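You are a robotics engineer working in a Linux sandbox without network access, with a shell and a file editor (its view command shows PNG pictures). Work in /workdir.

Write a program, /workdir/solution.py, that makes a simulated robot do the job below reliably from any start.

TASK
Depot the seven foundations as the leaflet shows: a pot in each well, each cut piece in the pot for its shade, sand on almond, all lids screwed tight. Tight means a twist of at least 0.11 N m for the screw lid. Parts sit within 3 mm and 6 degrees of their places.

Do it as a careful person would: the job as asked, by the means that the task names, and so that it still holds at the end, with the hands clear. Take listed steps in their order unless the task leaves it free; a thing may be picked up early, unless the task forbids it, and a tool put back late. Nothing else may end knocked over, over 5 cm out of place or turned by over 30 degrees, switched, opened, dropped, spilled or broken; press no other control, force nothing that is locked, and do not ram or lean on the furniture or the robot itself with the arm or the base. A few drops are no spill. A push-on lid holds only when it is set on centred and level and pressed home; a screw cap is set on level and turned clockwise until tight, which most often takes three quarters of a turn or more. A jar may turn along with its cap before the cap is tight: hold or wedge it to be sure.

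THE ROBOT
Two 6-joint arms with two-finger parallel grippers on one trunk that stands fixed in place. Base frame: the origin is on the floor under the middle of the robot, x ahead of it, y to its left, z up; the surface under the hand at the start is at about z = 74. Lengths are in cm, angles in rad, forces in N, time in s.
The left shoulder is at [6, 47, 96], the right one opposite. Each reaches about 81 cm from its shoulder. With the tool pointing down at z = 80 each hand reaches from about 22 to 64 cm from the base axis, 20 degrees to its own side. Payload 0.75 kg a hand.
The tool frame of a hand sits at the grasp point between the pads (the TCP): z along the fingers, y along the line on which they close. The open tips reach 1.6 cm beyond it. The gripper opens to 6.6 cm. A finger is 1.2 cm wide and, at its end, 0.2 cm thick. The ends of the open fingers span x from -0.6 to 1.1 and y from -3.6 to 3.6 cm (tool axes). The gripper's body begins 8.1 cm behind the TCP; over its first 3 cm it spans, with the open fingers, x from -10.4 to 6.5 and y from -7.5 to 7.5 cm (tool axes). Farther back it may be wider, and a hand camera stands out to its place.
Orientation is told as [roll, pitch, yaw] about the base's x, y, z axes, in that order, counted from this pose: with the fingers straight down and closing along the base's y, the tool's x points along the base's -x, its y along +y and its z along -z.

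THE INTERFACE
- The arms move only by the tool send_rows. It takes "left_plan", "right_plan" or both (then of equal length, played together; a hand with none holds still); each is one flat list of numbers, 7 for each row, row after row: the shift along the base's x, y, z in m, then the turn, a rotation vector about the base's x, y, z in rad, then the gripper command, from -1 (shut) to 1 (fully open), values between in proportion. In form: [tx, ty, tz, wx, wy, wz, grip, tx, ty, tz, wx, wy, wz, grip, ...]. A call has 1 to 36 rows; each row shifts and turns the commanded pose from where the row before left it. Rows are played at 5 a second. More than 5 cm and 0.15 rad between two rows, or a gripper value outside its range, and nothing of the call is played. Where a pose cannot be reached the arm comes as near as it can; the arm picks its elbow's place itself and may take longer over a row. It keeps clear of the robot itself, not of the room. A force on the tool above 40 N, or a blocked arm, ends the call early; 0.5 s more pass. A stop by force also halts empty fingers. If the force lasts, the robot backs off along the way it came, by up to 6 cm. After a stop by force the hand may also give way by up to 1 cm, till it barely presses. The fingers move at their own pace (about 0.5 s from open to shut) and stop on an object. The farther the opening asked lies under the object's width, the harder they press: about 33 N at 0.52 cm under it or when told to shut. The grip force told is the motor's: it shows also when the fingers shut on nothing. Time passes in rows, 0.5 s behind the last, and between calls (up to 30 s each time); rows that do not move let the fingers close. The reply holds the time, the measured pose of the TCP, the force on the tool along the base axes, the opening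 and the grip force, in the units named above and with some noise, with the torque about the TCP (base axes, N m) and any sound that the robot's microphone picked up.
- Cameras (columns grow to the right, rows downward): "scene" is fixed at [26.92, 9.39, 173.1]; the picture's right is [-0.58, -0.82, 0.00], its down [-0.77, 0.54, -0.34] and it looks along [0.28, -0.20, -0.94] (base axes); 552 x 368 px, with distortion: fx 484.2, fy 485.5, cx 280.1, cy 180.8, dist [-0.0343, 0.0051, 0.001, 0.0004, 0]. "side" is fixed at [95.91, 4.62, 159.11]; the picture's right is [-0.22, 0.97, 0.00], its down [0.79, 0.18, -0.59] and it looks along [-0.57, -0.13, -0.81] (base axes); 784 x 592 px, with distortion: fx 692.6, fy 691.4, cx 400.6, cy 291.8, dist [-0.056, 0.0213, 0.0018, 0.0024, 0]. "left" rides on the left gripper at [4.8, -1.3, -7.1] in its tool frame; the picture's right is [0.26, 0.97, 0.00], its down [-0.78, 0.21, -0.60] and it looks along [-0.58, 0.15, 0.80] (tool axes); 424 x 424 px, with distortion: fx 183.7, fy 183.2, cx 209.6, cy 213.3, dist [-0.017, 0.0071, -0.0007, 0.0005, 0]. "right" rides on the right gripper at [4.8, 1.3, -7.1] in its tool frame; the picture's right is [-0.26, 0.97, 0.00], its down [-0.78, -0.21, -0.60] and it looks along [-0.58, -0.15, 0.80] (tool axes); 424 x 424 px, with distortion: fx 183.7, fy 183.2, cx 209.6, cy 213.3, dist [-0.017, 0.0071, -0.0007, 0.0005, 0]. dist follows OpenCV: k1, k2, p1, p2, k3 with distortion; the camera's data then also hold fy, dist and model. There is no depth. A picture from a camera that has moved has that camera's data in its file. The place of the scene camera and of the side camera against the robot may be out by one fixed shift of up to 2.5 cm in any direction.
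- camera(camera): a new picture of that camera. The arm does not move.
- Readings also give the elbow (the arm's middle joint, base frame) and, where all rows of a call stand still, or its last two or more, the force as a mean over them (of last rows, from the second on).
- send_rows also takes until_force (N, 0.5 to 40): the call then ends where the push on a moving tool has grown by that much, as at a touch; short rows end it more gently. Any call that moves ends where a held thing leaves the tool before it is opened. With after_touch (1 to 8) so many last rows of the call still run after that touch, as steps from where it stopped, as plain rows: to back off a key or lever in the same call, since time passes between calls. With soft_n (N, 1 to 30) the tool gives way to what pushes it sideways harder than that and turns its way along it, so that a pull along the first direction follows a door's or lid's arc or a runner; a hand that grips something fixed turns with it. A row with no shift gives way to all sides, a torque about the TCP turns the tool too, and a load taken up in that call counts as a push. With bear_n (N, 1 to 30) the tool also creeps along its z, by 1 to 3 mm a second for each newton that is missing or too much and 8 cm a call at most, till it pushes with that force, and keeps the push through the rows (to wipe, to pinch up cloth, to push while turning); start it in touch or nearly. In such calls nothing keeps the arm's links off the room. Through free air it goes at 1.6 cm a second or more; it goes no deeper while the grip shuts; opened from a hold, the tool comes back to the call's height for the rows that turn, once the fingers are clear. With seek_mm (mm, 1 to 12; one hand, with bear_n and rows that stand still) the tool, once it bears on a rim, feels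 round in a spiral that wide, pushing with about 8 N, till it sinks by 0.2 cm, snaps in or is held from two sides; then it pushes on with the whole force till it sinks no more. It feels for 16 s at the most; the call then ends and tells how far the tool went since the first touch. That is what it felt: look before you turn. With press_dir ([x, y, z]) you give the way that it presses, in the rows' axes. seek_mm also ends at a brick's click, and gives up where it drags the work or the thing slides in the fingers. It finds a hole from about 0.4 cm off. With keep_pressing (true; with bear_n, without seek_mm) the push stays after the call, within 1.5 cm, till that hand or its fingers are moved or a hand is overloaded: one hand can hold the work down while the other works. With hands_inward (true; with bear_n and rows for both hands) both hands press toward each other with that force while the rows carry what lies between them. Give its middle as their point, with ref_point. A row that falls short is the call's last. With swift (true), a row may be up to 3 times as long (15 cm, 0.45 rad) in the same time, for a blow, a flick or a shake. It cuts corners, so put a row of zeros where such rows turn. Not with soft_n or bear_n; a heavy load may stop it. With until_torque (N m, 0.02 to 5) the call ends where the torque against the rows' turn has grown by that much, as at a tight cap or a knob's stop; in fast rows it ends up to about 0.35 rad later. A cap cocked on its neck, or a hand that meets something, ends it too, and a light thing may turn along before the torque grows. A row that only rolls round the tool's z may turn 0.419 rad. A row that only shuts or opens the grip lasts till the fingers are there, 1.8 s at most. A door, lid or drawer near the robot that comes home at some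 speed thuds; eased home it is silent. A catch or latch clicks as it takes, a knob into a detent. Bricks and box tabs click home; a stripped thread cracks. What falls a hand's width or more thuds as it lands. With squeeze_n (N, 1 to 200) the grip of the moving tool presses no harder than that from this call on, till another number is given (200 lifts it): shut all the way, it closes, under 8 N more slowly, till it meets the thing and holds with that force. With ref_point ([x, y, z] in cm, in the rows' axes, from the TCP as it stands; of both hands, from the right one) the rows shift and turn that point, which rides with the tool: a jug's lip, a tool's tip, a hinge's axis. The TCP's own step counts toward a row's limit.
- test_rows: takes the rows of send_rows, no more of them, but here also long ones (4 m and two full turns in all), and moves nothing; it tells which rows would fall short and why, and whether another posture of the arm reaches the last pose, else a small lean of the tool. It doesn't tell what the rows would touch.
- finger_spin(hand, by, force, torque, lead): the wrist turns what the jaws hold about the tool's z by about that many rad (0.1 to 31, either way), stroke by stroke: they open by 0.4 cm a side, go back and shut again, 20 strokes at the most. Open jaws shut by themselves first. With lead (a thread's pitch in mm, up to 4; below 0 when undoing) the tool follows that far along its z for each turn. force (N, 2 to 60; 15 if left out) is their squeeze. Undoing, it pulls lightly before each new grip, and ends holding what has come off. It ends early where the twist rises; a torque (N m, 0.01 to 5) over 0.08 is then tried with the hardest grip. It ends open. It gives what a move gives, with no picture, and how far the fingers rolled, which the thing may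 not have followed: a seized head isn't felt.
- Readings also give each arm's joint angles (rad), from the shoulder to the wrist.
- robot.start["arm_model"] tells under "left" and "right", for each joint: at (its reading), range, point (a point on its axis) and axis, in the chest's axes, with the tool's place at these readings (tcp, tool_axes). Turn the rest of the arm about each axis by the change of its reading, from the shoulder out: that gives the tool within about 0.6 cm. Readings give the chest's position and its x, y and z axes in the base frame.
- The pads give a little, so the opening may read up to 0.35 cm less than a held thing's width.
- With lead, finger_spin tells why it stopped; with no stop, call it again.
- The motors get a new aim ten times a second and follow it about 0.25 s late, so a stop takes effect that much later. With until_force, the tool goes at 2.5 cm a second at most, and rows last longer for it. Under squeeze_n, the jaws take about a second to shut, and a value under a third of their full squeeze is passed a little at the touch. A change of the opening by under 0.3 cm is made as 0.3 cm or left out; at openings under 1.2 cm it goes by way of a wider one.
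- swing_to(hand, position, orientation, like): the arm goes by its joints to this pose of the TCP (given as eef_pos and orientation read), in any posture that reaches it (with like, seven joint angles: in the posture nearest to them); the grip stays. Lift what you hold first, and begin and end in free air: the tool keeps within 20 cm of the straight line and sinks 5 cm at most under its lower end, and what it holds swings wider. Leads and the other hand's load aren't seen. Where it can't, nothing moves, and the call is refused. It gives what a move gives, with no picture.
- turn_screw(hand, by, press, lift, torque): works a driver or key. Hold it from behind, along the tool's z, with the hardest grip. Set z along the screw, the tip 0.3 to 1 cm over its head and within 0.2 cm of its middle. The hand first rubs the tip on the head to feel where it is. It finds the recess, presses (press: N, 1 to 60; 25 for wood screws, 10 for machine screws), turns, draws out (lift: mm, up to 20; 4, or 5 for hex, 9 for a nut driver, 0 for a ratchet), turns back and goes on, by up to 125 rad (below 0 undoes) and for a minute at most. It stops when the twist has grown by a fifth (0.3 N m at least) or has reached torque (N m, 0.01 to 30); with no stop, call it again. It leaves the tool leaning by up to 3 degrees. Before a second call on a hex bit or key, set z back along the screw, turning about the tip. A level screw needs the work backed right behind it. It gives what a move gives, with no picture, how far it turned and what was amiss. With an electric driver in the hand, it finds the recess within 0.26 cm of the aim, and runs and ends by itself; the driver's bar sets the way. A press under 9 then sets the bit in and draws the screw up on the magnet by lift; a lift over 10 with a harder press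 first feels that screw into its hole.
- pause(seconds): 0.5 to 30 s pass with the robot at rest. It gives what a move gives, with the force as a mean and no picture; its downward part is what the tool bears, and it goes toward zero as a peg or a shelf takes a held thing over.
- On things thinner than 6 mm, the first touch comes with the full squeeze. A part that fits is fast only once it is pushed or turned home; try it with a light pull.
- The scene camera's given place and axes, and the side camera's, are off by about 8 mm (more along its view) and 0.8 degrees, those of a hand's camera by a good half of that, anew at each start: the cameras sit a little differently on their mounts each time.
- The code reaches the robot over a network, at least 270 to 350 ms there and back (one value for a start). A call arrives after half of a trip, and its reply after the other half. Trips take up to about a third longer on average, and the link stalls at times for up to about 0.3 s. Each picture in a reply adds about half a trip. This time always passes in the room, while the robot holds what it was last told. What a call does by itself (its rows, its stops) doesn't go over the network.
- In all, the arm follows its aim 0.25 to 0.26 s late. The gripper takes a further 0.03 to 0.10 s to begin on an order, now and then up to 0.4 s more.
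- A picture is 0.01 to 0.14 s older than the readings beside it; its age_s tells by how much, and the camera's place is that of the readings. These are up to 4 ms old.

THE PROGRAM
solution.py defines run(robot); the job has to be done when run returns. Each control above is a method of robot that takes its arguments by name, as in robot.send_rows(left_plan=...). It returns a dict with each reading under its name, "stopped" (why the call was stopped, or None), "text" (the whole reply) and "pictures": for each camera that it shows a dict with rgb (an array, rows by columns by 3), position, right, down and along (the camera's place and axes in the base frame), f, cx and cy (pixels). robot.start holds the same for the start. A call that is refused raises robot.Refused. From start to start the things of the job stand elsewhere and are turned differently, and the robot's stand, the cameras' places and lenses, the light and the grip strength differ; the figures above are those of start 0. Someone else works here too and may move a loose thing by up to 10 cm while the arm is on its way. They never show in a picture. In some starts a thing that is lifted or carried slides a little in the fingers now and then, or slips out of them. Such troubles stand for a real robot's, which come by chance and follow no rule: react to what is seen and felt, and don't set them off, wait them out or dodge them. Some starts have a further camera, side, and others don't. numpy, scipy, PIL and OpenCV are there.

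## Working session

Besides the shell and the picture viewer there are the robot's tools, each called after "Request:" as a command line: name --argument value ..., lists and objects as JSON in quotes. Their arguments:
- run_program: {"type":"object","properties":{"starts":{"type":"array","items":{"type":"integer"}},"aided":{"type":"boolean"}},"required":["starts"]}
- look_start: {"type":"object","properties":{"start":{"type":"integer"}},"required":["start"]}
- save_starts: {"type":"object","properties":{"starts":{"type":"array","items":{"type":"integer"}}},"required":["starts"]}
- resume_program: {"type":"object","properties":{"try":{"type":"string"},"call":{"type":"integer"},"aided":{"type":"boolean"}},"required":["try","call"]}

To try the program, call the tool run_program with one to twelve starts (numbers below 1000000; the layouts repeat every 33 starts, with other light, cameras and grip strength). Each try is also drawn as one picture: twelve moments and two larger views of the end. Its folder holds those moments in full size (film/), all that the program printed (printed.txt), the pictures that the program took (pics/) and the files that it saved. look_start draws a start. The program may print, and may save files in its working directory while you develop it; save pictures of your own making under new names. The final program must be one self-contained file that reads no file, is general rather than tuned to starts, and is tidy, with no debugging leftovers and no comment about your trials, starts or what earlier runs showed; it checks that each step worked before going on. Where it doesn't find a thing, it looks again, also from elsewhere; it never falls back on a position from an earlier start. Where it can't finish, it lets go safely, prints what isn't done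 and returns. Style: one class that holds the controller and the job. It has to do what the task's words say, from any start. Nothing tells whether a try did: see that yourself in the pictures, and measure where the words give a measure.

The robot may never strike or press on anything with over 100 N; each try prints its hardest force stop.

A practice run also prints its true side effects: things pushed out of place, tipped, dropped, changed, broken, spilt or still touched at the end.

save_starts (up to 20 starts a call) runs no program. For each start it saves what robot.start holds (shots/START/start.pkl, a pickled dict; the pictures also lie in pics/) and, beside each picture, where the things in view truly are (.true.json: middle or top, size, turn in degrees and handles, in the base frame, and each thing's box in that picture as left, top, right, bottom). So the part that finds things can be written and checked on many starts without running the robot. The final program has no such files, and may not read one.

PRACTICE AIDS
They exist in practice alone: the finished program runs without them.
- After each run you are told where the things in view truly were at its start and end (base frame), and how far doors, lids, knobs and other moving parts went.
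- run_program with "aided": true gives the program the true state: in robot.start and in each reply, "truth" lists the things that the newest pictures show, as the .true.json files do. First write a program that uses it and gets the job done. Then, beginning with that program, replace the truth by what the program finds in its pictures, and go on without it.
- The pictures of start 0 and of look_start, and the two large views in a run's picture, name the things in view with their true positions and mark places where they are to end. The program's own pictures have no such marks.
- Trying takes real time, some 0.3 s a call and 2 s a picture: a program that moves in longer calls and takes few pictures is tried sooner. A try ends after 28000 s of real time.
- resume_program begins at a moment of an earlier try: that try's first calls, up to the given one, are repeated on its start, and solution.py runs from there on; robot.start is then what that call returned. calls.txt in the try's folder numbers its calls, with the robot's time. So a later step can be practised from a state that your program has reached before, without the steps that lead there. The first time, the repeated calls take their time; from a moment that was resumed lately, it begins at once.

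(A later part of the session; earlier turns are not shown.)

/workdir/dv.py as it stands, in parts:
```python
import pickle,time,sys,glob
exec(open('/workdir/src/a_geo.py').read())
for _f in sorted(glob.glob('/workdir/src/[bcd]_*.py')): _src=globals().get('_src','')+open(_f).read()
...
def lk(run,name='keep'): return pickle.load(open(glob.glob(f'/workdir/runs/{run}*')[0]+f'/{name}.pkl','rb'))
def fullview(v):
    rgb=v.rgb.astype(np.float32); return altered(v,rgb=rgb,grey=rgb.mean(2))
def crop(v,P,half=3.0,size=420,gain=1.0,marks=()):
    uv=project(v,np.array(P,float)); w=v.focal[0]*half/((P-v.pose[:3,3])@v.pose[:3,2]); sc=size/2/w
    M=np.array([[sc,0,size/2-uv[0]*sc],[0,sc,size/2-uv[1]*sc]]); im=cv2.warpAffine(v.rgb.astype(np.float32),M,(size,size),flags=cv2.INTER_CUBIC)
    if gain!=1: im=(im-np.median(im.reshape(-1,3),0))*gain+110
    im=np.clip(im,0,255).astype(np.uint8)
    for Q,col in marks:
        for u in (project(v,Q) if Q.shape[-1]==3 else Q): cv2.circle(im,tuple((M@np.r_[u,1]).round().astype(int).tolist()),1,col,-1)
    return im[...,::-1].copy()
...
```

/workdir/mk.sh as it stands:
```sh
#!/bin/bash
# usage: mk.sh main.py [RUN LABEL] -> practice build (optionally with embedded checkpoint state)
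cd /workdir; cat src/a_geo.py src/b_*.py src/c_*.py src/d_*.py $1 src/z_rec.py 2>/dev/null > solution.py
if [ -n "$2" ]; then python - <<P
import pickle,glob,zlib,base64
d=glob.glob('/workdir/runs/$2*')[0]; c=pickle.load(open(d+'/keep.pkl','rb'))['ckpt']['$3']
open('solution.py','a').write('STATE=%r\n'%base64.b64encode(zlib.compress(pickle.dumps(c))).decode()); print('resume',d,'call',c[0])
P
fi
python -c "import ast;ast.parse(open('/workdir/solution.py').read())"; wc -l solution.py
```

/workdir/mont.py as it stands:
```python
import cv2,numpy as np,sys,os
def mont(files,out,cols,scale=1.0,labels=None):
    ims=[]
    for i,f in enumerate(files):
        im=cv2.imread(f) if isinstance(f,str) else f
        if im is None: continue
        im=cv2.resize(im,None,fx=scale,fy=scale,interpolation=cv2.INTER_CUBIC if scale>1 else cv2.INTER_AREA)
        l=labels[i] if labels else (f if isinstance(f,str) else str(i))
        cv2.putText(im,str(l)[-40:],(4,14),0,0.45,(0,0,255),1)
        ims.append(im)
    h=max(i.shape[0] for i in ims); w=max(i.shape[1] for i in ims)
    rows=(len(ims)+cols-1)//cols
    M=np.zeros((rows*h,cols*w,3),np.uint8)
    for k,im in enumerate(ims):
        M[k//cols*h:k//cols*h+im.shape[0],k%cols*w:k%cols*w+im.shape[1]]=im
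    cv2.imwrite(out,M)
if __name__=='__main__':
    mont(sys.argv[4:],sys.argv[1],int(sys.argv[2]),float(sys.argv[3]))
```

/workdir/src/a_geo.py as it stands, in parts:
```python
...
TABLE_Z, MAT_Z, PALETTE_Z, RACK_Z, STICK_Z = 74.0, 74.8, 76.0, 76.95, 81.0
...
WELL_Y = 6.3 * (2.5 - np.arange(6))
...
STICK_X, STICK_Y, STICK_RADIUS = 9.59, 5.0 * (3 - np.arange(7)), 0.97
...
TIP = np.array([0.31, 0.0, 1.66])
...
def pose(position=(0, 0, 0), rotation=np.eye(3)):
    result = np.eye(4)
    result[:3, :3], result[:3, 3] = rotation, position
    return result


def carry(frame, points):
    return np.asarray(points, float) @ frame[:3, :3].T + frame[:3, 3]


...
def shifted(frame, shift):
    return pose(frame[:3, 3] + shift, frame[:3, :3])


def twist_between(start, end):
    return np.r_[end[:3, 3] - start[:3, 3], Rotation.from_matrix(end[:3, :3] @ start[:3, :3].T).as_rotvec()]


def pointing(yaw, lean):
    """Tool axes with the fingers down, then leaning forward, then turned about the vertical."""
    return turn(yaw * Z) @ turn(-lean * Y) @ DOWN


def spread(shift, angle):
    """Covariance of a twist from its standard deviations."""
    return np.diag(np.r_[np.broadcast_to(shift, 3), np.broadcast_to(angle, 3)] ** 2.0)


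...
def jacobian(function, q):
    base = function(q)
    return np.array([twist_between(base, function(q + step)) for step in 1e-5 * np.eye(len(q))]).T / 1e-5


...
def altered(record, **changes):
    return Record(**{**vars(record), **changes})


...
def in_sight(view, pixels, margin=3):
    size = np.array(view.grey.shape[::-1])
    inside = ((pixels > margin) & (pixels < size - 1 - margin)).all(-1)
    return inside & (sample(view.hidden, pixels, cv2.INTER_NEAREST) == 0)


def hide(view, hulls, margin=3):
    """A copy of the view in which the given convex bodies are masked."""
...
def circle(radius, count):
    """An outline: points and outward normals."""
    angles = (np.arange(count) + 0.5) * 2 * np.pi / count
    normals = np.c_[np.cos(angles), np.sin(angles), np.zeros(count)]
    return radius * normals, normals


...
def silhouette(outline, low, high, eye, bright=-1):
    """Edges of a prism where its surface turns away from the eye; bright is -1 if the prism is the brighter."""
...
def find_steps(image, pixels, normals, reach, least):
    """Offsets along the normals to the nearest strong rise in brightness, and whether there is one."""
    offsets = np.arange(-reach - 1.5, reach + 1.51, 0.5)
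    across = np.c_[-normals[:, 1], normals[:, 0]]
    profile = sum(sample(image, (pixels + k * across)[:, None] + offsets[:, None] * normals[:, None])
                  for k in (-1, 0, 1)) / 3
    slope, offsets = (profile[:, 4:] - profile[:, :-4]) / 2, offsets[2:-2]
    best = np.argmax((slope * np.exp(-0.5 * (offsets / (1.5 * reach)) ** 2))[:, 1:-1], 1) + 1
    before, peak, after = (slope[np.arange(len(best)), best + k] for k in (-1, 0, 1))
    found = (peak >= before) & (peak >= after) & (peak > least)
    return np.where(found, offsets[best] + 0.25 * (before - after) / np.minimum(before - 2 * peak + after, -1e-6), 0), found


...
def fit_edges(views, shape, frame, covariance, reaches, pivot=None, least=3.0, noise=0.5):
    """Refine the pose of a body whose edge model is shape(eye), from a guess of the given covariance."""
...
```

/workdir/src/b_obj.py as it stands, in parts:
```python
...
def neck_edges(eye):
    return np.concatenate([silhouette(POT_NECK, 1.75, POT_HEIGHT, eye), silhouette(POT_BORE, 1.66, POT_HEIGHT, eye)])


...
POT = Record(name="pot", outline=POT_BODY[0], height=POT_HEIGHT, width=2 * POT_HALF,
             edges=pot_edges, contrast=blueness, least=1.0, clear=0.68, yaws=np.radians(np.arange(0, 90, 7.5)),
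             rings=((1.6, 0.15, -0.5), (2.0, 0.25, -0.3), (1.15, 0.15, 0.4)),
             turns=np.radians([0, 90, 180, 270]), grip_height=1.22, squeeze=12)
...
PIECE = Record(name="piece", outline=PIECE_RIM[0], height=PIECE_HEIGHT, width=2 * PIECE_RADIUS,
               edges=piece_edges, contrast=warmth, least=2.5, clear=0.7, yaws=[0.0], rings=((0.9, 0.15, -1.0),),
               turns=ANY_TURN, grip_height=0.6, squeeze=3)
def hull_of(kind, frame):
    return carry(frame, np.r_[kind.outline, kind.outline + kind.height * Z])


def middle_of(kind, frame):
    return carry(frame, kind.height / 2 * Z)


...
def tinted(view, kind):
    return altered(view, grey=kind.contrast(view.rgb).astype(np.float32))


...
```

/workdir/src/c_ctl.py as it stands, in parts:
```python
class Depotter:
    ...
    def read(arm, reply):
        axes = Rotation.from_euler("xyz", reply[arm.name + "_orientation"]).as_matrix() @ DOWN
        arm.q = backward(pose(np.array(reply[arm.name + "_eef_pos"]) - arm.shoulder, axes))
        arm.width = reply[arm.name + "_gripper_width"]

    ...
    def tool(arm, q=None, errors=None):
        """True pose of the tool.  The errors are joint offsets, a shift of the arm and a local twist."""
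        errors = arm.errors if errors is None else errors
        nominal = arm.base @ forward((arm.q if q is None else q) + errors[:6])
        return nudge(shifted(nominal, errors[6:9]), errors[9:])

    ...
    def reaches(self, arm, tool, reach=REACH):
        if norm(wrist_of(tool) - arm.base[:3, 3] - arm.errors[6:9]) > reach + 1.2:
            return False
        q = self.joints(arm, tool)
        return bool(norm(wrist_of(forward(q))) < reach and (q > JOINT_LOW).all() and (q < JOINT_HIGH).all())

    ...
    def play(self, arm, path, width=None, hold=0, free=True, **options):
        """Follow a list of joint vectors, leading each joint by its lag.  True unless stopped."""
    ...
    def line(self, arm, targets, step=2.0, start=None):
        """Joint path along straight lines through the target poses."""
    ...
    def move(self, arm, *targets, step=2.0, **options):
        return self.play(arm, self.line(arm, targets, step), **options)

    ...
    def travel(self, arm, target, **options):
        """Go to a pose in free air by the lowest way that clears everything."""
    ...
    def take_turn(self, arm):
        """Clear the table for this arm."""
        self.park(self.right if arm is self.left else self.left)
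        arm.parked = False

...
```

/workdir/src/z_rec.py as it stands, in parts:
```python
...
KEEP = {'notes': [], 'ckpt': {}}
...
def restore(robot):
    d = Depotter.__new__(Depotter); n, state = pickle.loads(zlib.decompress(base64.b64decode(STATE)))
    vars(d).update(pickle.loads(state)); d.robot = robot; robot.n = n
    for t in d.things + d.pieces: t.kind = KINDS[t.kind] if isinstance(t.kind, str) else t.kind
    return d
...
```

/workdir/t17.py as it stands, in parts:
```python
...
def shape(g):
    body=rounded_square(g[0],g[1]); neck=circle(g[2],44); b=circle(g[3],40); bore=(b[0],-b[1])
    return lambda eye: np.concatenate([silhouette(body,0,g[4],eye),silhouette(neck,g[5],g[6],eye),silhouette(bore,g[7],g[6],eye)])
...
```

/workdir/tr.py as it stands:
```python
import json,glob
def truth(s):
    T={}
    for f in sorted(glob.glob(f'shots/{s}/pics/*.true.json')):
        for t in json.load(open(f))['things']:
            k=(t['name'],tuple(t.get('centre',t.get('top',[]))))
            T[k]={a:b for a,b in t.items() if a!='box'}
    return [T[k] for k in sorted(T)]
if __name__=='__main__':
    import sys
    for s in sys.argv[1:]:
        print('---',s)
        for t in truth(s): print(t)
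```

View /workdir/v/a.png

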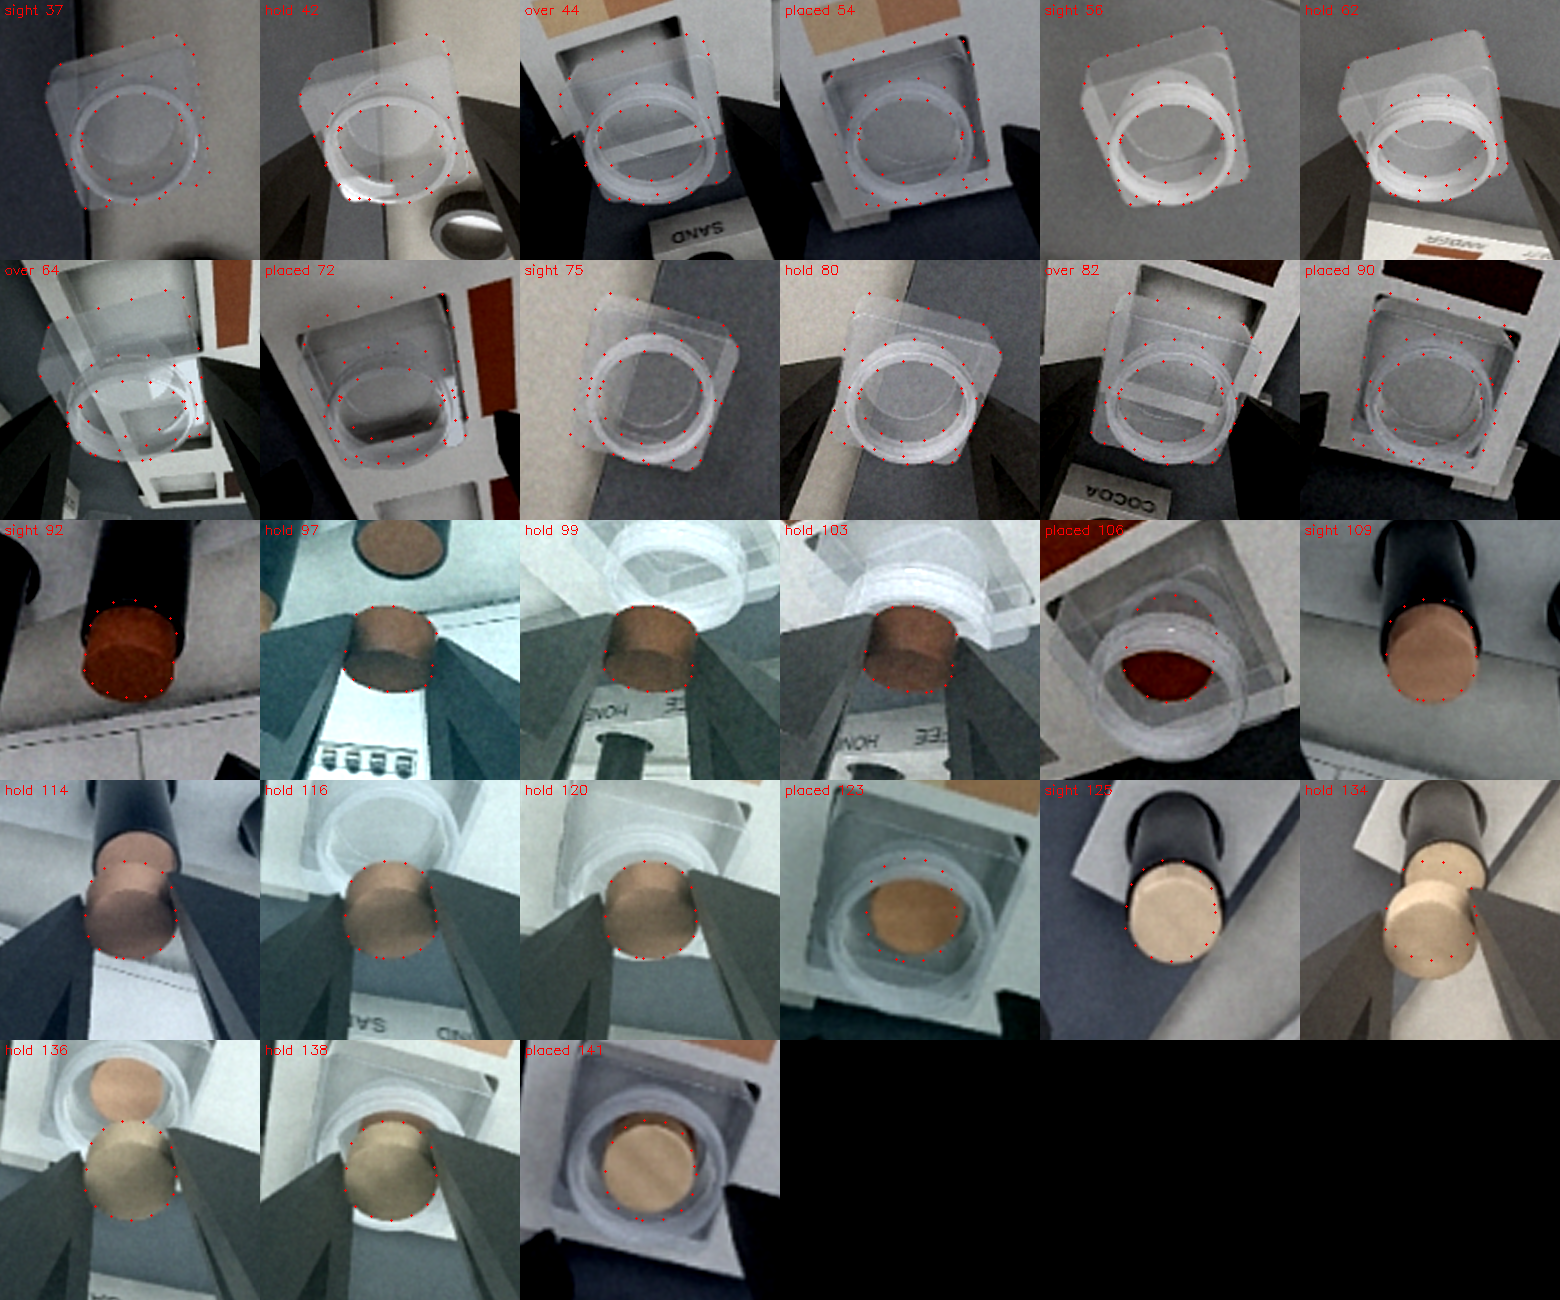

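```bash
cd /workdir && python - <<'E'
p='src/a_geo.py'; s=open(p).read()
s=s.replace('''    """Offsets along the normals to the nearest strong rise in brightness, and whether there is one."""''','''    """Offsets along the normals to the nearest strong rise in brightness or change of colour, and whether there is one."""''')
s=s.replace('''    best = np.argmax((slope *''','''    slope = norm(slope, axis=2) / np.sqrt(3) if slope.ndim == 3 else slope
    best = np.argmax((slope *''')
s=s.replace("size = np.array(view.grey.shape[::-1])","size = np.array(view.hidden.shape[::-1])")
open(p,'w').write(s)
E
cat > t30.py <<'E'
from dv import *
np.set_printoptions(precision=3)
K=lk(sys.argv[1]); o=[];L=[]
for label,v,kn,T,n in K['notes']:
    if kn!='piece': continue
    v=fullview(v); c=altered(v,grey=v.rgb); s=f'{label} {n}'
    if label=='hold':
        for R,lo,hi in ((0.9,0,0.95),(0.86,0.03,0.92)):
            E=lambda eye: silhouette(circle(R,40),lo,hi,eye)
            f=fit_edges([c],E,T,spread(0.3,0.02),(3,2,1.5),middle_of(PIECE,T),3)
            s+=f' | {f.share:.2f} {f.twist[:3]} {np.sqrt(np.diag(f.covariance))[:3]}'
    else:
        for R,lo,hi in ((0.9,0,0.95),(0.86,0.03,0.92)):
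            E=lambda eye: silhouette(circle(R,40),lo,hi,eye)
            T0=pose((STICK_X,round(T[1,3]/5)*5,STICK_Z)) if label=='sight' else T
            f=fit_edges([c],E,T0,spread((.3,.3,0.01),0.002),(3,2,1.5),middle_of(PIECE,T0),3)
            s+=f' | {f.share:.2f} {f.twist[:3]}'
    if T[0,3]<3:
        w=WELL_Y[np.argmin(abs(WELL_Y-T[1,3]))]; P=pose((0,w,75.2))
        vv=hide(tinted(v,POT),[hull_of(PIECE,T)] if label=='hold' else [])
        g=fit_edges([vv],neck_edges,P,spread((.2,.2,.01),.002),(3,2,1.5),least=1)
        s+=f' neck {g.matched} {g.share:.2f} {g.twist[:3]}'
        mk=[(carry(g.pose,neck_edges(carry(inv(g.pose),v.pose[:3,3]))[:,:3]),(0,255,0))]
    else: mk=[]
    print(s)
    o.append(crop(v,middle_of(PIECE,T),2.0,400,1.2,[(carry(f.pose,E(carry(inv(f.pose),v.pose[:3,3]))[:,:3]),(255,0,0))]+mk)); L.append(f'{label} {n}')
mont(o,'v/a.png',5,labels=L)
E
python t30.py 013
```

```text
sight 92 | 0.13 [ 0.043 -0.009 -0.   ] | 0.24 [ 0.182 -0.066  0.   ]
hold 97 | 0.96 [ 0.115 -0.084 -0.034] [0.065 0.045 0.048] | 0.92 [-0.207  0.153  0.203] [0.062 0.043 0.046]
hold 99 | 0.92 [ 0.109 -0.077 -0.037] [0.069 0.047 0.05 ] | 0.96 [-0.215  0.165  0.196] [0.066 0.048 0.049] neck 49 0.62 [ 0.202 -0.058  0.002]
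hold 103 | 0.92 [ 0.159 -0.116 -0.086] [0.065 0.047 0.05 ] | 0.88 [-0.159  0.123  0.149] [0.063 0.045 0.048] neck 23 0.72 [ 0.141 -0.049  0.   ]
placed 106 | 0.76 [-0.027 -0.023 -0.002] | 0.63 [ 0.02  -0.061  0.001] neck 70 0.73 [ 0.143 -0.037  0.003]
sight 109 | 0.85 [ 0.115  0.049 -0.003] | 0.78 [0.115 0.017 0.002]
hold 114 | 0.82 [ 0.205  0.046 -0.179] [0.034 0.017 0.044] | 0.82 [-0.049 -0.029  0.151] [0.031 0.015 0.041]
hold 116 | 0.96 [ 0.109  0.023 -0.103] [0.031 0.014 0.042] | 1.00 [-0.135 -0.055  0.221] [0.031 0.013 0.042] neck 45 0.67 [ 0.045 -0.02   0.   ]
hold 120 | 0.89 [ 0.019 -0.008  0.063] [0.034 0.016 0.049] | 0.82 [-0.174 -0.058  0.273] [0.031 0.015 0.045] neck 24 0.77 [ 0.104 -0.016  0.001]
placed 123 | 0.43 [-0.218  0.049 -0.001] | 0.72 [-0.181  0.077  0.   ] neck 64 0.67 [0.068 0.004 0.001]
sight 125 | 0.78 [ 0.08   0.027 -0.002] | 0.80 [ 0.087 -0.016  0.002]
hold 134 | 0.29 [0.045 0.091 0.06 ] [0.022 0.063 0.105] | 0.23 [0.03  0.126 0.195] [0.022 0.047 0.086]
hold 136 | 0.74 [ 0.11   0.022 -0.148] [0.031 0.013 0.051] | 0.73 [-0.108 -0.039  0.228] [0.03  0.013 0.05 ] neck 51 0.77 [ 0.033 -0.016  0.   ]
hold 138 | 0.96 [ 0.127  0.034 -0.152] [0.023 0.013 0.041] | 0.96 [-0.084 -0.019  0.221] [0.023 0.012 0.039] neck 30 0.79 [ 0.056 -0.036  0.002]
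placed 141 | 0.61 [0.133 0.021 0.   ] | 0.54 [0.094 0.002 0.001] neck 66 0.71 [-0.004 -0.064  0.001]
```

View /workdir/v/a.png

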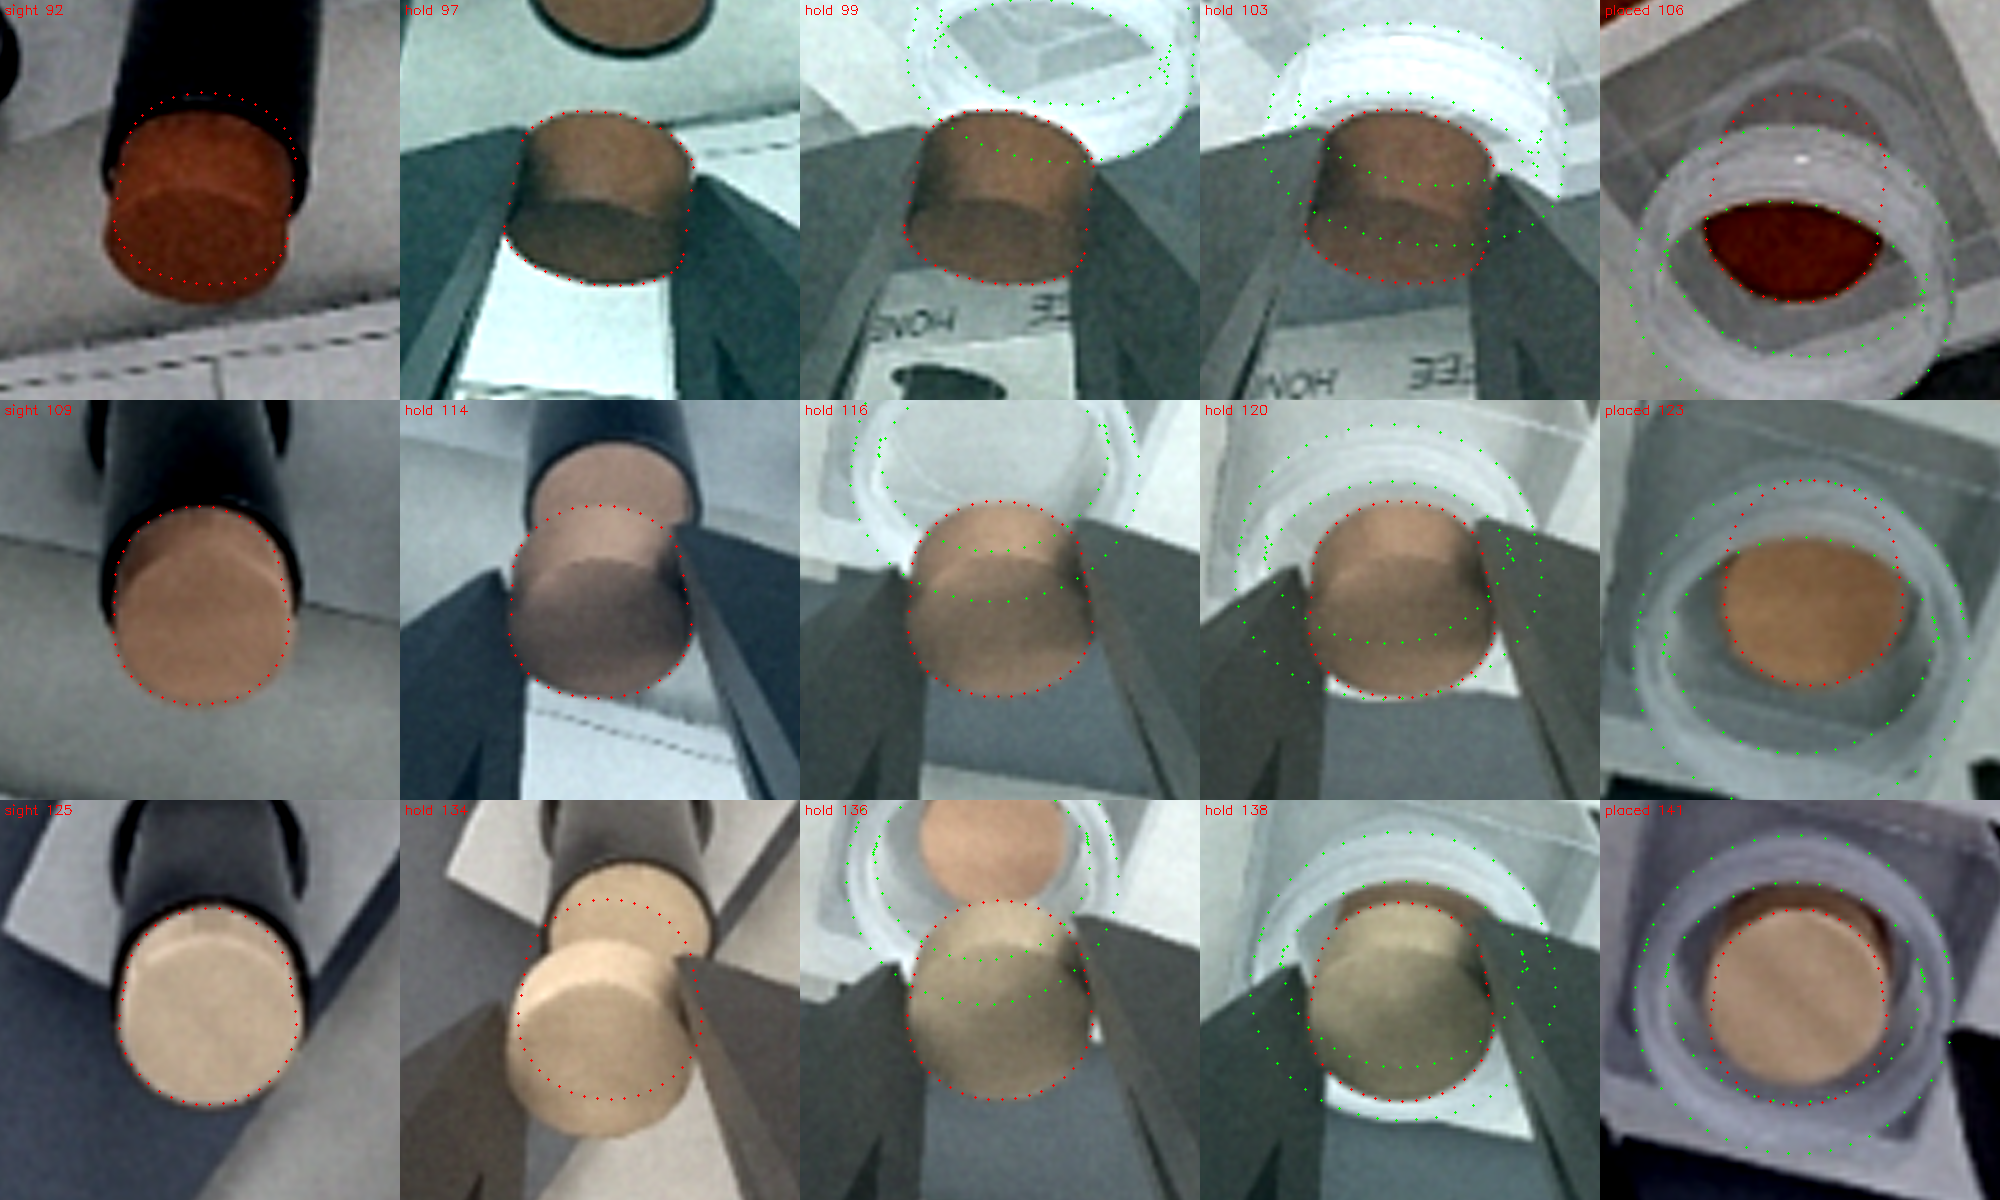

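```bash
cd /workdir && cat > tl.py <<'E'
from dv import *
Lg=lk(sys.argv[1],'log'); a,b=int(sys.argv[2]),int(sys.argv[3]); off=int(sys.argv[4]) if len(sys.argv)>4 else 0
for i,(name,kw,r) in enumerate(Lg,1+off):
    if a<=i<=b:
        if name=='camera': print(i,'camera'); continue
        arm='left' if 'left_plan' in kw or kw.get('hand')=='left' else 'right'; P=np.array(kw.get(arm+'_plan',[0]*7)).reshape(-1,7)
        print(i,arm[0],len(P),(P[:,:3].sum(0)*100).round(2),'g',P[-1,6].round(2),'t',r['time_s'],r[arm+'_eef_pos'],r[arm+'_orientation'],'F',r[arm+'_ft_force'],'M',r[arm+'_moment'],r[arm+'_gripper_width'],r[arm+'_grip_force'],r['stopped'] or '')
E
python tl.py 013 107 114; python tl.py 013 124 141
```

```text
107 l 22 [-12.21  50.8   13.54] g -0.24 t 220.8 [34.75, 47.26, 98.27] [0.042, -0.042, -0.064] F [0.4, -0.6, -4.2] M [-0.03, -0.15, 0.02] 2.48 0.1 
108 r 20 [ 24.15  32.56 -12.26] g 0.36 t 225.7 [57.78, -15.39, 85.59] [-0.022, -0.169, 0.499] F [-7.2, -5.4, -0.2] M [-0.05, -0.04, 0.02] 4.36 0.2 
109 camera
110 r 4 [-0.39  0.03 -2.84] g -0.03 t 227.9 [57.43, -15.08, 83.09] [-0.017, -0.164, 0.512] F [3.0, 1.3, 2.1] M [-0.17, 0.13, -0.01] 3.36 0.1 
111 r 3 [ 0.47 -0.19  0.93] g -0.03 t 229.3 [57.61, -15.3, 83.09] [-0.031, -0.166, 0.508] F [2.0, 1.6, 0.6] M [-0.03, 0.15, -0.01] 3.36 0.1 
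112 r 1 [0. 0. 0.] g -1.0 t 231.6 [57.62, -15.33, 83.0] [-0.033, -0.166, 0.508] F [4.0, 2.1, 0.0] M [-0.13, 0.11, 0.0] 1.72 2.7 
113 r 4 [0.03 0.   2.8 ] g -1.0 t 233.2 [57.45, -15.57, 84.51] [-0.039, -0.157, 0.508] F [0.9, 0.2, -3.8] M [0.19, -0.18, 0.02] 1.72 3.4 
114 camera
124 r 21 [9.65 0.13 2.07] g 0.36 t 250.8 [57.75, -20.7, 85.46] [-0.007, -0.031, -0.811] F [-13.4, -6.4, 0.2] M [0.16, -0.13, 0.04] 4.5 0.0 
125 camera
126 r 4 [-0.16  0.21 -2.69] g -0.03 t 252.9 [57.68, -20.63, 82.77] [-0.002, -0.028, -0.801] F [4.6, 2.6, 0.9] M [-0.04, 0.14, -0.03] 3.3 0.1 
127 r 3 [0.26 0.11 1.89] g -0.03 t 254.4 [57.58, -20.73, 82.75] [-0.007, -0.028, -0.808] F [5.2, 2.4, -3.9] M [0.13, -0.15, 0.03] 3.3 0.0 
128 r 3 [0.22 0.17 0.24] g -0.03 t 255.8 [57.8, -20.59, 83.29] [0.007, -0.031, -0.808] F [-1.2, -1.4, -2.7] M [0.04, -0.18, 0.03] 3.3 0.1 
129 r 3 [-0.46 -0.23 -1.7 ] g -0.03 t 257.3 [57.78, -20.57, 83.39] [0.005, -0.03, -0.803] F [1.7, -0.1, 2.8] M [-0.08, 0.18, 0.01] 3.3 0.0 
130 r 3 [ 0.04 -0.01 -0.15] g -0.03 t 258.8 [57.81, -20.55, 83.36] [0.007, -0.03, -0.812] F [1.0, 1.0, 1.5] M [-0.05, 0.22, -0.03] 3.3 0.0 
131 r 3 [-0.12 -0.06 -0.1 ] g -0.03 t 260.2 [57.72, -20.59, 83.16] [0.002, -0.028, -0.807] F [-0.3, -0.2, 1.8] M [0.02, -0.02, -0.03] 3.3 0.0 
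132 r 1 [0. 0. 0.] g -1.0 t 263.0 [57.68, -20.62, 82.89] [-0.006, -0.028, -0.806] F [-2.7, -1.2, 0.5] M [0.09, -0.15, 0.02] 1.72 2.3 
133 r 4 [0.26 0.13 3.54] g -1.0 t 264.6 [57.54, -20.73, 84.74] [-0.016, -0.026, -0.806] F [0.1, -0.5, -3.2] M [0.15, -0.12, 0.03] 1.72 2.5 
134 camera
135 r 18 [-9.39 -0.12 -4.83] g -1.0 t 269.7 [48.37, -20.81, 80.86] [-0.019, -0.014, 0.518] F [5.1, 3.3, -3.7] M [0.07, -0.19, -0.01] 1.72 2.7 
136 camera
137 r 6 [-0.6  -0.47 -3.09] g -1.0 t 272.3 [48.04, -21.1, 79.19] [-0.028, -0.002, 0.504] F [1.6, 1.1, 1.8] M [-0.06, 0.15, -0.01] 1.72 3.1 
138 camera
139 r 1 [0. 0. 0.] g -0.24 t 274.1 [48.0, -21.1, 79.15] [-0.028, -0.002, 0.503] F [-0.4, -1.7, 2.8] M [0.12, -0.02, -0.01] 2.52 0.0 
140 r 5 [0.41 0.08 4.56] g -0.24 t 275.9 [47.87, -21.18, 82.04] [-0.028, 0.003, 0.502] F [1.8, 1.0, -3.7] M [0.1, -0.16, -0.02] 2.52 0.1 
141 camera
```

```bash
cd /workdir && cat > e9.py <<'E'


def settle(d, arm, target, order, level=0.06, height=0.08, angle=0.025, tries=7, hold=2):
    limits = np.array([level, level, height, angle, angle, angle]); hist = []
    for n in range(tries + 1):
        error = twist_between(d.tool(arm) @ pose(TIP), target @ pose(TIP)) / limits
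        hist.append(error * limits)
        if np.abs(error).max() < 1 or n == tries: break
        effect = jacobian(lambda q: d.tool(arm, q) @ pose(TIP), arm.q) / limits[:, None]
        for joints in order:
            step = np.linalg.lstsq(effect[:, joints], error, rcond=None)[0]
            if np.abs(effect[:, joints] @ step - error).max() < 0.7: break
        q0 = arm.q; want = np.eye(6)[:, joints] @ step
        d.play(arm, [arm.q + want], hold=hold); KEEP['steps'].append((arm.name, want, arm.q - q0))
    return hist

def main(robot, keep):
    d = restore(robot); keep['steps'] = []; rng = np.random.default_rng(1); keep['res'] = []
    orders = {'sh': ([3, 4, 5], [1, 3, 4, 5], [0, 1, 3, 4, 5], [0, 1, 2, 3, 4, 5]),
              'el': ([3, 4, 5], [2, 3, 4, 5], [0, 2, 3, 4, 5], [0, 1, 2, 3, 4, 5])}
    for arm in (d.right, d.left):
        d.take_turn(arm); s = 1 if arm is d.left else -1
        for k in range(16):
            name = ('sh', 'el')[k % 2]
            while True:
                P = np.array([rng.uniform(-3, 3), s * rng.uniform(0, 18), 84.0]); az = np.arctan2(*(P - arm.base[:3, 3])[1::-1])
                T = pose(P, pointing(az + rng.uniform(-.7, .7), rng.uniform(0, .5)))
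                if d.reaches(arm, T): break
            d.travel(arm, shifted(T, 2.5 * Z)); d.move(arm, T, hold=2)
            h = settle(d, arm, T, orders[name]); before = d.tool(arm)
            d.play(arm, [arm.q], hold=8, free=False); drift = twist_between(before @ pose(TIP), d.tool(arm) @ pose(TIP))
            print(arm.name[0], name, len(h) - 1, ' '.join('(%.1f %.1f %.1f)' % tuple(e[:3] * 10) for e in h), 'drift', (drift[:3] * 10).round(1))
        print(arm.lag[6:] * 1000)
E
./mk.sh e9.py 013 pots
```

```text
resume /workdir/runs/013_start34 call 90
1084 solution.py
```

Request:
resume_program --try "013_start34" --call 90

```text
start 34: the program ran to its end; ended at 580 s after 196 calls; force stops 0; side effects: none; picture: runs/014_start34/film.png
truly, at the start (base frame, cm): square pot middle [38.2, 28.5, 75.2], turned 169.0 degrees; square pot middle [55.5, 17.5, 76.0], turned -122.0 degrees; square pot middle [64.1, 27.9, 75.2], turned -36.0 degrees; square pot middle [36.1, -6.5, 76.0], turned -145.0 degrees; square pot middle [33.3, 6.4, 76.0], turned 92.0 degrees; square pot middle [31.2, -26.2, 75.6], turned 103.0 degrees; cut cocoa piece middle [57.6, 9.5, 81.6], turned -90.0 degrees; cut chestnut piece middle [57.6, 4.5, 81.5], turned -90.0 degrees; cut amber piece middle [57.6, -0.5, 81.5], turned -90.0 degrees; cut toffee piece middle [57.6, -5.5, 81.5], turned -90.0 degrees; cut honey piece middle [57.6, -10.5, 81.5], turned -90.0 degrees; cut almond piece middle [57.6, -15.5, 81.5], turned -90.0 degrees; cut sand piece middle [57.6, -20.5, 81.5], turned -90.0 degrees; screw lid middle [60.1, -33.1, 75.1], turned 7.0 degrees; screw lid middle [49.1, -28.1, 75.3], turned 61.0 degrees; screw lid middle [43.2, -29.8, 75.3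], turned -90.0 degrees
truly, at the end (base frame, cm): square pot middle [38.2, 28.5, 75.2], turned 169.0 degrees; square pot middle [55.5, 17.5, 76.0], turned -122.0 degrees; square pot middle [64.1, 27.9, 75.2], turned -36.0 degrees; square pot middle [48.0, -2.3, 76.4], turned -90.0 degrees; square pot middle [48.0, 10.2, 76.4], turned -180.0 degrees; square pot middle [47.9, -21.3, 76.4], turned 0.0 degrees; cut cocoa piece middle [57.6, 9.5, 81.6], turned -90.0 degrees; cut chestnut piece middle [57.6, 4.5, 81.5], turned -90.0 degrees; cut amber piece middle [57.6, -0.5, 81.5], turned -90.0 degrees; cut toffee piece middle [57.6, -5.5, 81.5], turned -90.0 degrees; cut honey piece middle [57.6, -10.5, 81.5], turned -90.0 degrees; cut almond piece middle [57.6, -15.5, 81.5], turned -90.0 degrees; cut sand piece middle [57.6, -20.5, 81.5], turned -90.0 degrees; screw lid middle [60.1, -33.1, 75.1], turned 7.0 degrees; screw lid middle [49.1, -28.1, 75.3], turned 61.0 degrees; screw lid middle [43.2, -29.8, 75.3], turned -90.0 degrees
) (-0.1 0.7 0.8) (-0.3 0.4 -0.2) drift [0.1 1.  0.6]
r el 4 (-0.2 -0.9 -1.0) (-0.8 0.4 -0.8) (-0.8 0.5 -0.7) (-0.6 0.4 -0.7) (-0.2 -0.3 -0.5) drift [-0.1  0.1 -0. ]
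r sh 5 (0.2 -1.6 -0.1) (1.6 -0.5 -0.4) (0.8 -0.1 -0.5) (-0.5 1.0 -0.9) (-1.3 -1.2 -0.5) (-0.0 0.4 -0.3) drift [-0.1 -0.2  0.4]
r el 2 (-0.7 -1.3 -1.6) (-0.9 0.2 -1.2) (-0.3 -0.2 -0.0) drift [-0.1  0.   0.1]
r sh 2 (0.6 0.1 1.9) (2.0 0.2 1.7) (-0.2 -0.1 -0.6) drift [ 1.2 -1.3  0.4]
r el 2 (-1.2 -0.5 -0.9) (-0.8 -0.2 -0.6) (0.3 0.2 0.1) drift [-0.3 -0.2  0.4]
r sh 1 (-0.9 -0.9 -0.8) (0.4 -0.1 -0.3) drift [-0.   0.   0.2]
r el 0 (-0.2 0.3 -0.1) drift [ 0.  -0.2 -0.1]
[ -0.      0.363   0.485  -1.285   0.74    0.      2.404  13.453   5.762   1.692   2.932   2.41   -3.296  -7.343  10.027  -2.898 -10.235   4.636]
l sh 4 (1.9 -2.4 -0.4) (1.5 -2.1 2.2) (-0.1 0.6 0.7) (0.7 -1.7 1.0) (0.4 -0.5 0.3) drift [ 0.8 -0.3 -0.2]
l el 7 (0.6 0.5 -1.2) (0.0 -0.5 -0.8) (0.3 0.1 -0.9) (-0.3 -0.4 1.2) (0.7 -0.5 0.9) (0.8 -0.5 0.6) (-0.7 0.4 -1.3) (-1.2 0.8 -1.4) drift [-0.1  0.1 -0. ]
l sh 0 (-0.3 0.2 -0.1) drift [-0.2  0.2 -0.2]
l el 7 (-1.2 -0.0 -2.6) (0.2 -1.0 1.5) (1.6 -0.3 1.3) (0.9 -1.4 1.3) (-0.9 0.0 -0.9) (-0.3 1.9 -1.2) (0.8 -0.7 -0.4) (0.7 -0.7 -0.5) drift [ 0.1 -0.2  0.3]
l sh 4 (-1.0 1.0 -1.6) (0.9 -0.8 1.4) (0.6 -0.9 1.2) (0.3 -0.9 0.8) (-0.3 -0.5 -0.2) drift [ 0.9 -0.7  0.3]
l el 2 (0.3 0.9 -1.3) (0.8 0.4 -0.0) (0.2 -0.2 -0.4) drift [0.3 0.2 0.1]
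l sh 6 (-1.4 -0.3 0.2) (-0.5 -0.4 1.4) (0.8 -0.7 1.2) (-0.7 1.2 -1.8) (-0.3 0.2 -0.9) (-0.7 0.2 -0.4) (-0.0 -0.4 -0.1) drift [0.  0.  0.2]
l el 3 (1.0 0.0 -0.2) (0.9 -0.2 -0.2) (-1.0 1.0 -0.5) (0.5 -0.4 -0.2) drift [-0.3  0.3 -1.2]
l sh 7 (-2.6 0.5 -3.0) (-0.8 0.7 0.4) (1.4 -0.6 0.6) (-1.5 1.2 -0.4) (1.1 -1.4 0.7) (-1.3 0.9 -0.5) (1.0 -1.0 0.7) (-0.7 0.4 -0.6) drift [ 0.4 -0.4  0.4]
l el 2 (-0.8 -0.1 0.3) (0.5 -1.5 1.0) (0.3 0.5 0.2) drift [-0.1 -0.2  0.3]
l sh 5 (-1.6 0.3 -0.1) (2.1 -0.1 0.8) (1.0 -0.3 0.3) (-2.0 0.7 -0.2) (0.8 0.2 0.2) (0.3 -0.2 0.0) drift [ 0.2 -0.   0.5]
l el 3 (-3.5 0.2 -0.2) (0.4 -0.9 0.3) (-1.0 1.0 -3.0) (-0.6 0.3 -0.1) drift [-0.2  0.2 -0.1]
l sh 0 (0.1 -0.5 0.4) drift [-0.9  0.3 -0.4]
l el 2 (-0.7 0.6 -1.0) (-0.8 0.0 -0.8) (0.0 0.1 0.2) drift [-0.2  0.2 -0.1]
l sh 2 (-1.3 1.4 -2.5) (-0.5 0.6 -0.1) (0.1 -0.1 0.4) drift [-0.  -0.   0.4]
l el 2 (-1.1 0.0 -0.6) (0.6 -1.8 0.4) (0.3 0.4 -0.1) drift [ 0.2 -0.2  0.2]
[ 0.     0.503  0.421  0.393 -0.585  0.     2.043 14.583  3.239  1.456  3.079  2.106  1.078 -5.62  -3.146 -0.266 -2.139  5.672]
```

```bash
cd /workdir && head -12 runs/014_start34/printed.txt | cut -c1-230; cat > t31.py <<'E'
from dv import *
import matplotlib
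E
cat > t31.py <<'E'
from dv import *
K=lk(sys.argv[1]); S=K['steps']
im=np.full((620,1800,3),255,np.uint8)
for a,name in enumerate(('right','left')):
  W=np.array([s[1] for s in S if s[0]==name])*1000; G=np.array([s[2] for s in S if s[0]==name])*1000
  for j in range(6):
    cx,cy=150+300*j,150+310*a; sc=12
    cv2.line(im,(cx-140,cy),(cx+140,cy),(0,0,0)); cv2.line(im,(cx,cy-140),(cx,cy+140),(0,0,0)); cv2.line(im,(cx-140,cy+140),(cx+140,cy-140),(200,200,200))
    for w,g in zip(W[:,j],G[:,j]): cv2.circle(im,(int(cx+np.clip(w,-12,12)*sc),int(cy-np.clip(g,-12,12)*sc)),2,(255,0,0),-1)
    m=np.abs(W[:,j])>0.7
    print(name,j,'n',m.sum(),'over',np.mean((G-W)[m,j]*np.sign(W[m,j])).round(2),'sd',np.std((G-W)[m,j]).round(2),'idle sd',np.std(G[~m,j]).round(2))
cv2.imwrite('v/a.png',im)
E
python t31.py 014 2>&1 | grep -v Warn
```

```text
r sh 2 (-0.5 -0.4 -1.4) (1.4 0.6 1.1) (0.2 -0.3 0.5) drift [0.2 0.2 0.3]
r el 2 (-0.8 0.1 -1.2) (-0.8 -0.1 -0.1) (0.4 0.5 0.3) drift [-0.1 -0.   0.2]
r sh 0 (-0.3 -0.3 -0.5) drift [-0.  -0.1  0.1]
r el 1 (-1.3 0.2 -0.7) (0.6 0.4 -0.4) drift [-0.1  0.1  0.2]
r sh 7 (-1.3 -0.2 -1.6) (1.4 0.2 2.2) (0.1 1.2 1.5) (-0.1 0.7 1.0) (1.1 -0.7 0.6) (0.4 -1.1 0.2) (-0.9 -0.0 -0.1) (1.0 1.5 -0.3) drift [0.3 0.3 0.5]
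r el 2 (-1.4 0.1 -1.8) (0.2 -1.6 -0.6) (0.4 -0.1 0.1) drift [1.3 0.3 0.6]
r sh 7 (-1.3 1.4 -1.7) (0.1 0.9 0.8) (0.5 0.6 0.7) (0.0 0.7 0.1) (-0.8 -0.5 -0.2) (1.3 -0.5 -0.5) (0.2 0.1 1.2) (-0.0 -0.2 0.1) drift [0.1 0.5 0.3]
r el 1 (0.3 -0.1 -0.8) (0.2 0.2 -0.6) drift [-0.9 -0.7  0.2]
r sh 4 (1.0 0.7 -1.0) (1.0 1.2 1.4) (-0.2 -0.7 -1.7) (-0.1 0.7 0.8) (-0.3 0.4 -0.2) drift [0.1 1.  0.6]
r el 4 (-0.2 -0.9 -1.0) (-0.8 0.4 -0.8) (-0.8 0.5 -0.7) (-0.6 0.4 -0.7) (-0.2 -0.3 -0.5) drift [-0.1  0.1 -0. ]
r sh 5 (0.2 -1.6 -0.1) (1.6 -0.5 -0.4) (0.8 -0.1 -0.5) (-0.5 1.0 -0.9) (-1.3 -1.2 -0.5) (-0.0 0.4 -0.3) drift [-0.1 -0.2  0.4]
r el 2 (-0.7 -1.3 -1.6) (-0.9 0.2 -1.2) (-0.3 -0.2 -0.0) drift [-0.1  0.   0.1]
  return _methods._mean(a, axis=axis, dtype=dtype,
  ret = ret.dtype.type(ret / rcount)
  ret = _var(a, axis=axis, dtype=dtype, out=out, ddof=ddof,
  arrmean = um.true_divide(arrmean, div, out=arrmean,
  ret = ret.dtype.type(ret / rcount)
right 0 n 0 over nan sd nan idle sd 0.55
right 1 n 17 over 0.14 sd 1.72 idle sd 0.58
right 2 n 11 over -2.1 sd 1.32 idle sd 1.56
right 3 n 40 over 0.06 sd 4.33 idle sd 3.06
right 4 n 35 over -0.12 sd 3.64 idle sd 1.23
right 5 n 39 over 0.77 sd 5.81 idle sd 1.27
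left 0 n 0 over nan sd nan idle sd 0.51
left 1 n 14 over -1.01 sd 1.98 idle sd 0.79
left 2 n 17 over -1.59 sd 3.7 idle sd 3.39
left 3 n 47 over 0.24 sd 3.4 idle sd 2.25
left 4 n 55 over 0.02 sd 4.65 idle sd 0.0
left 5 n 47 over 0.31 sd 4.76 idle sd 2.94
```

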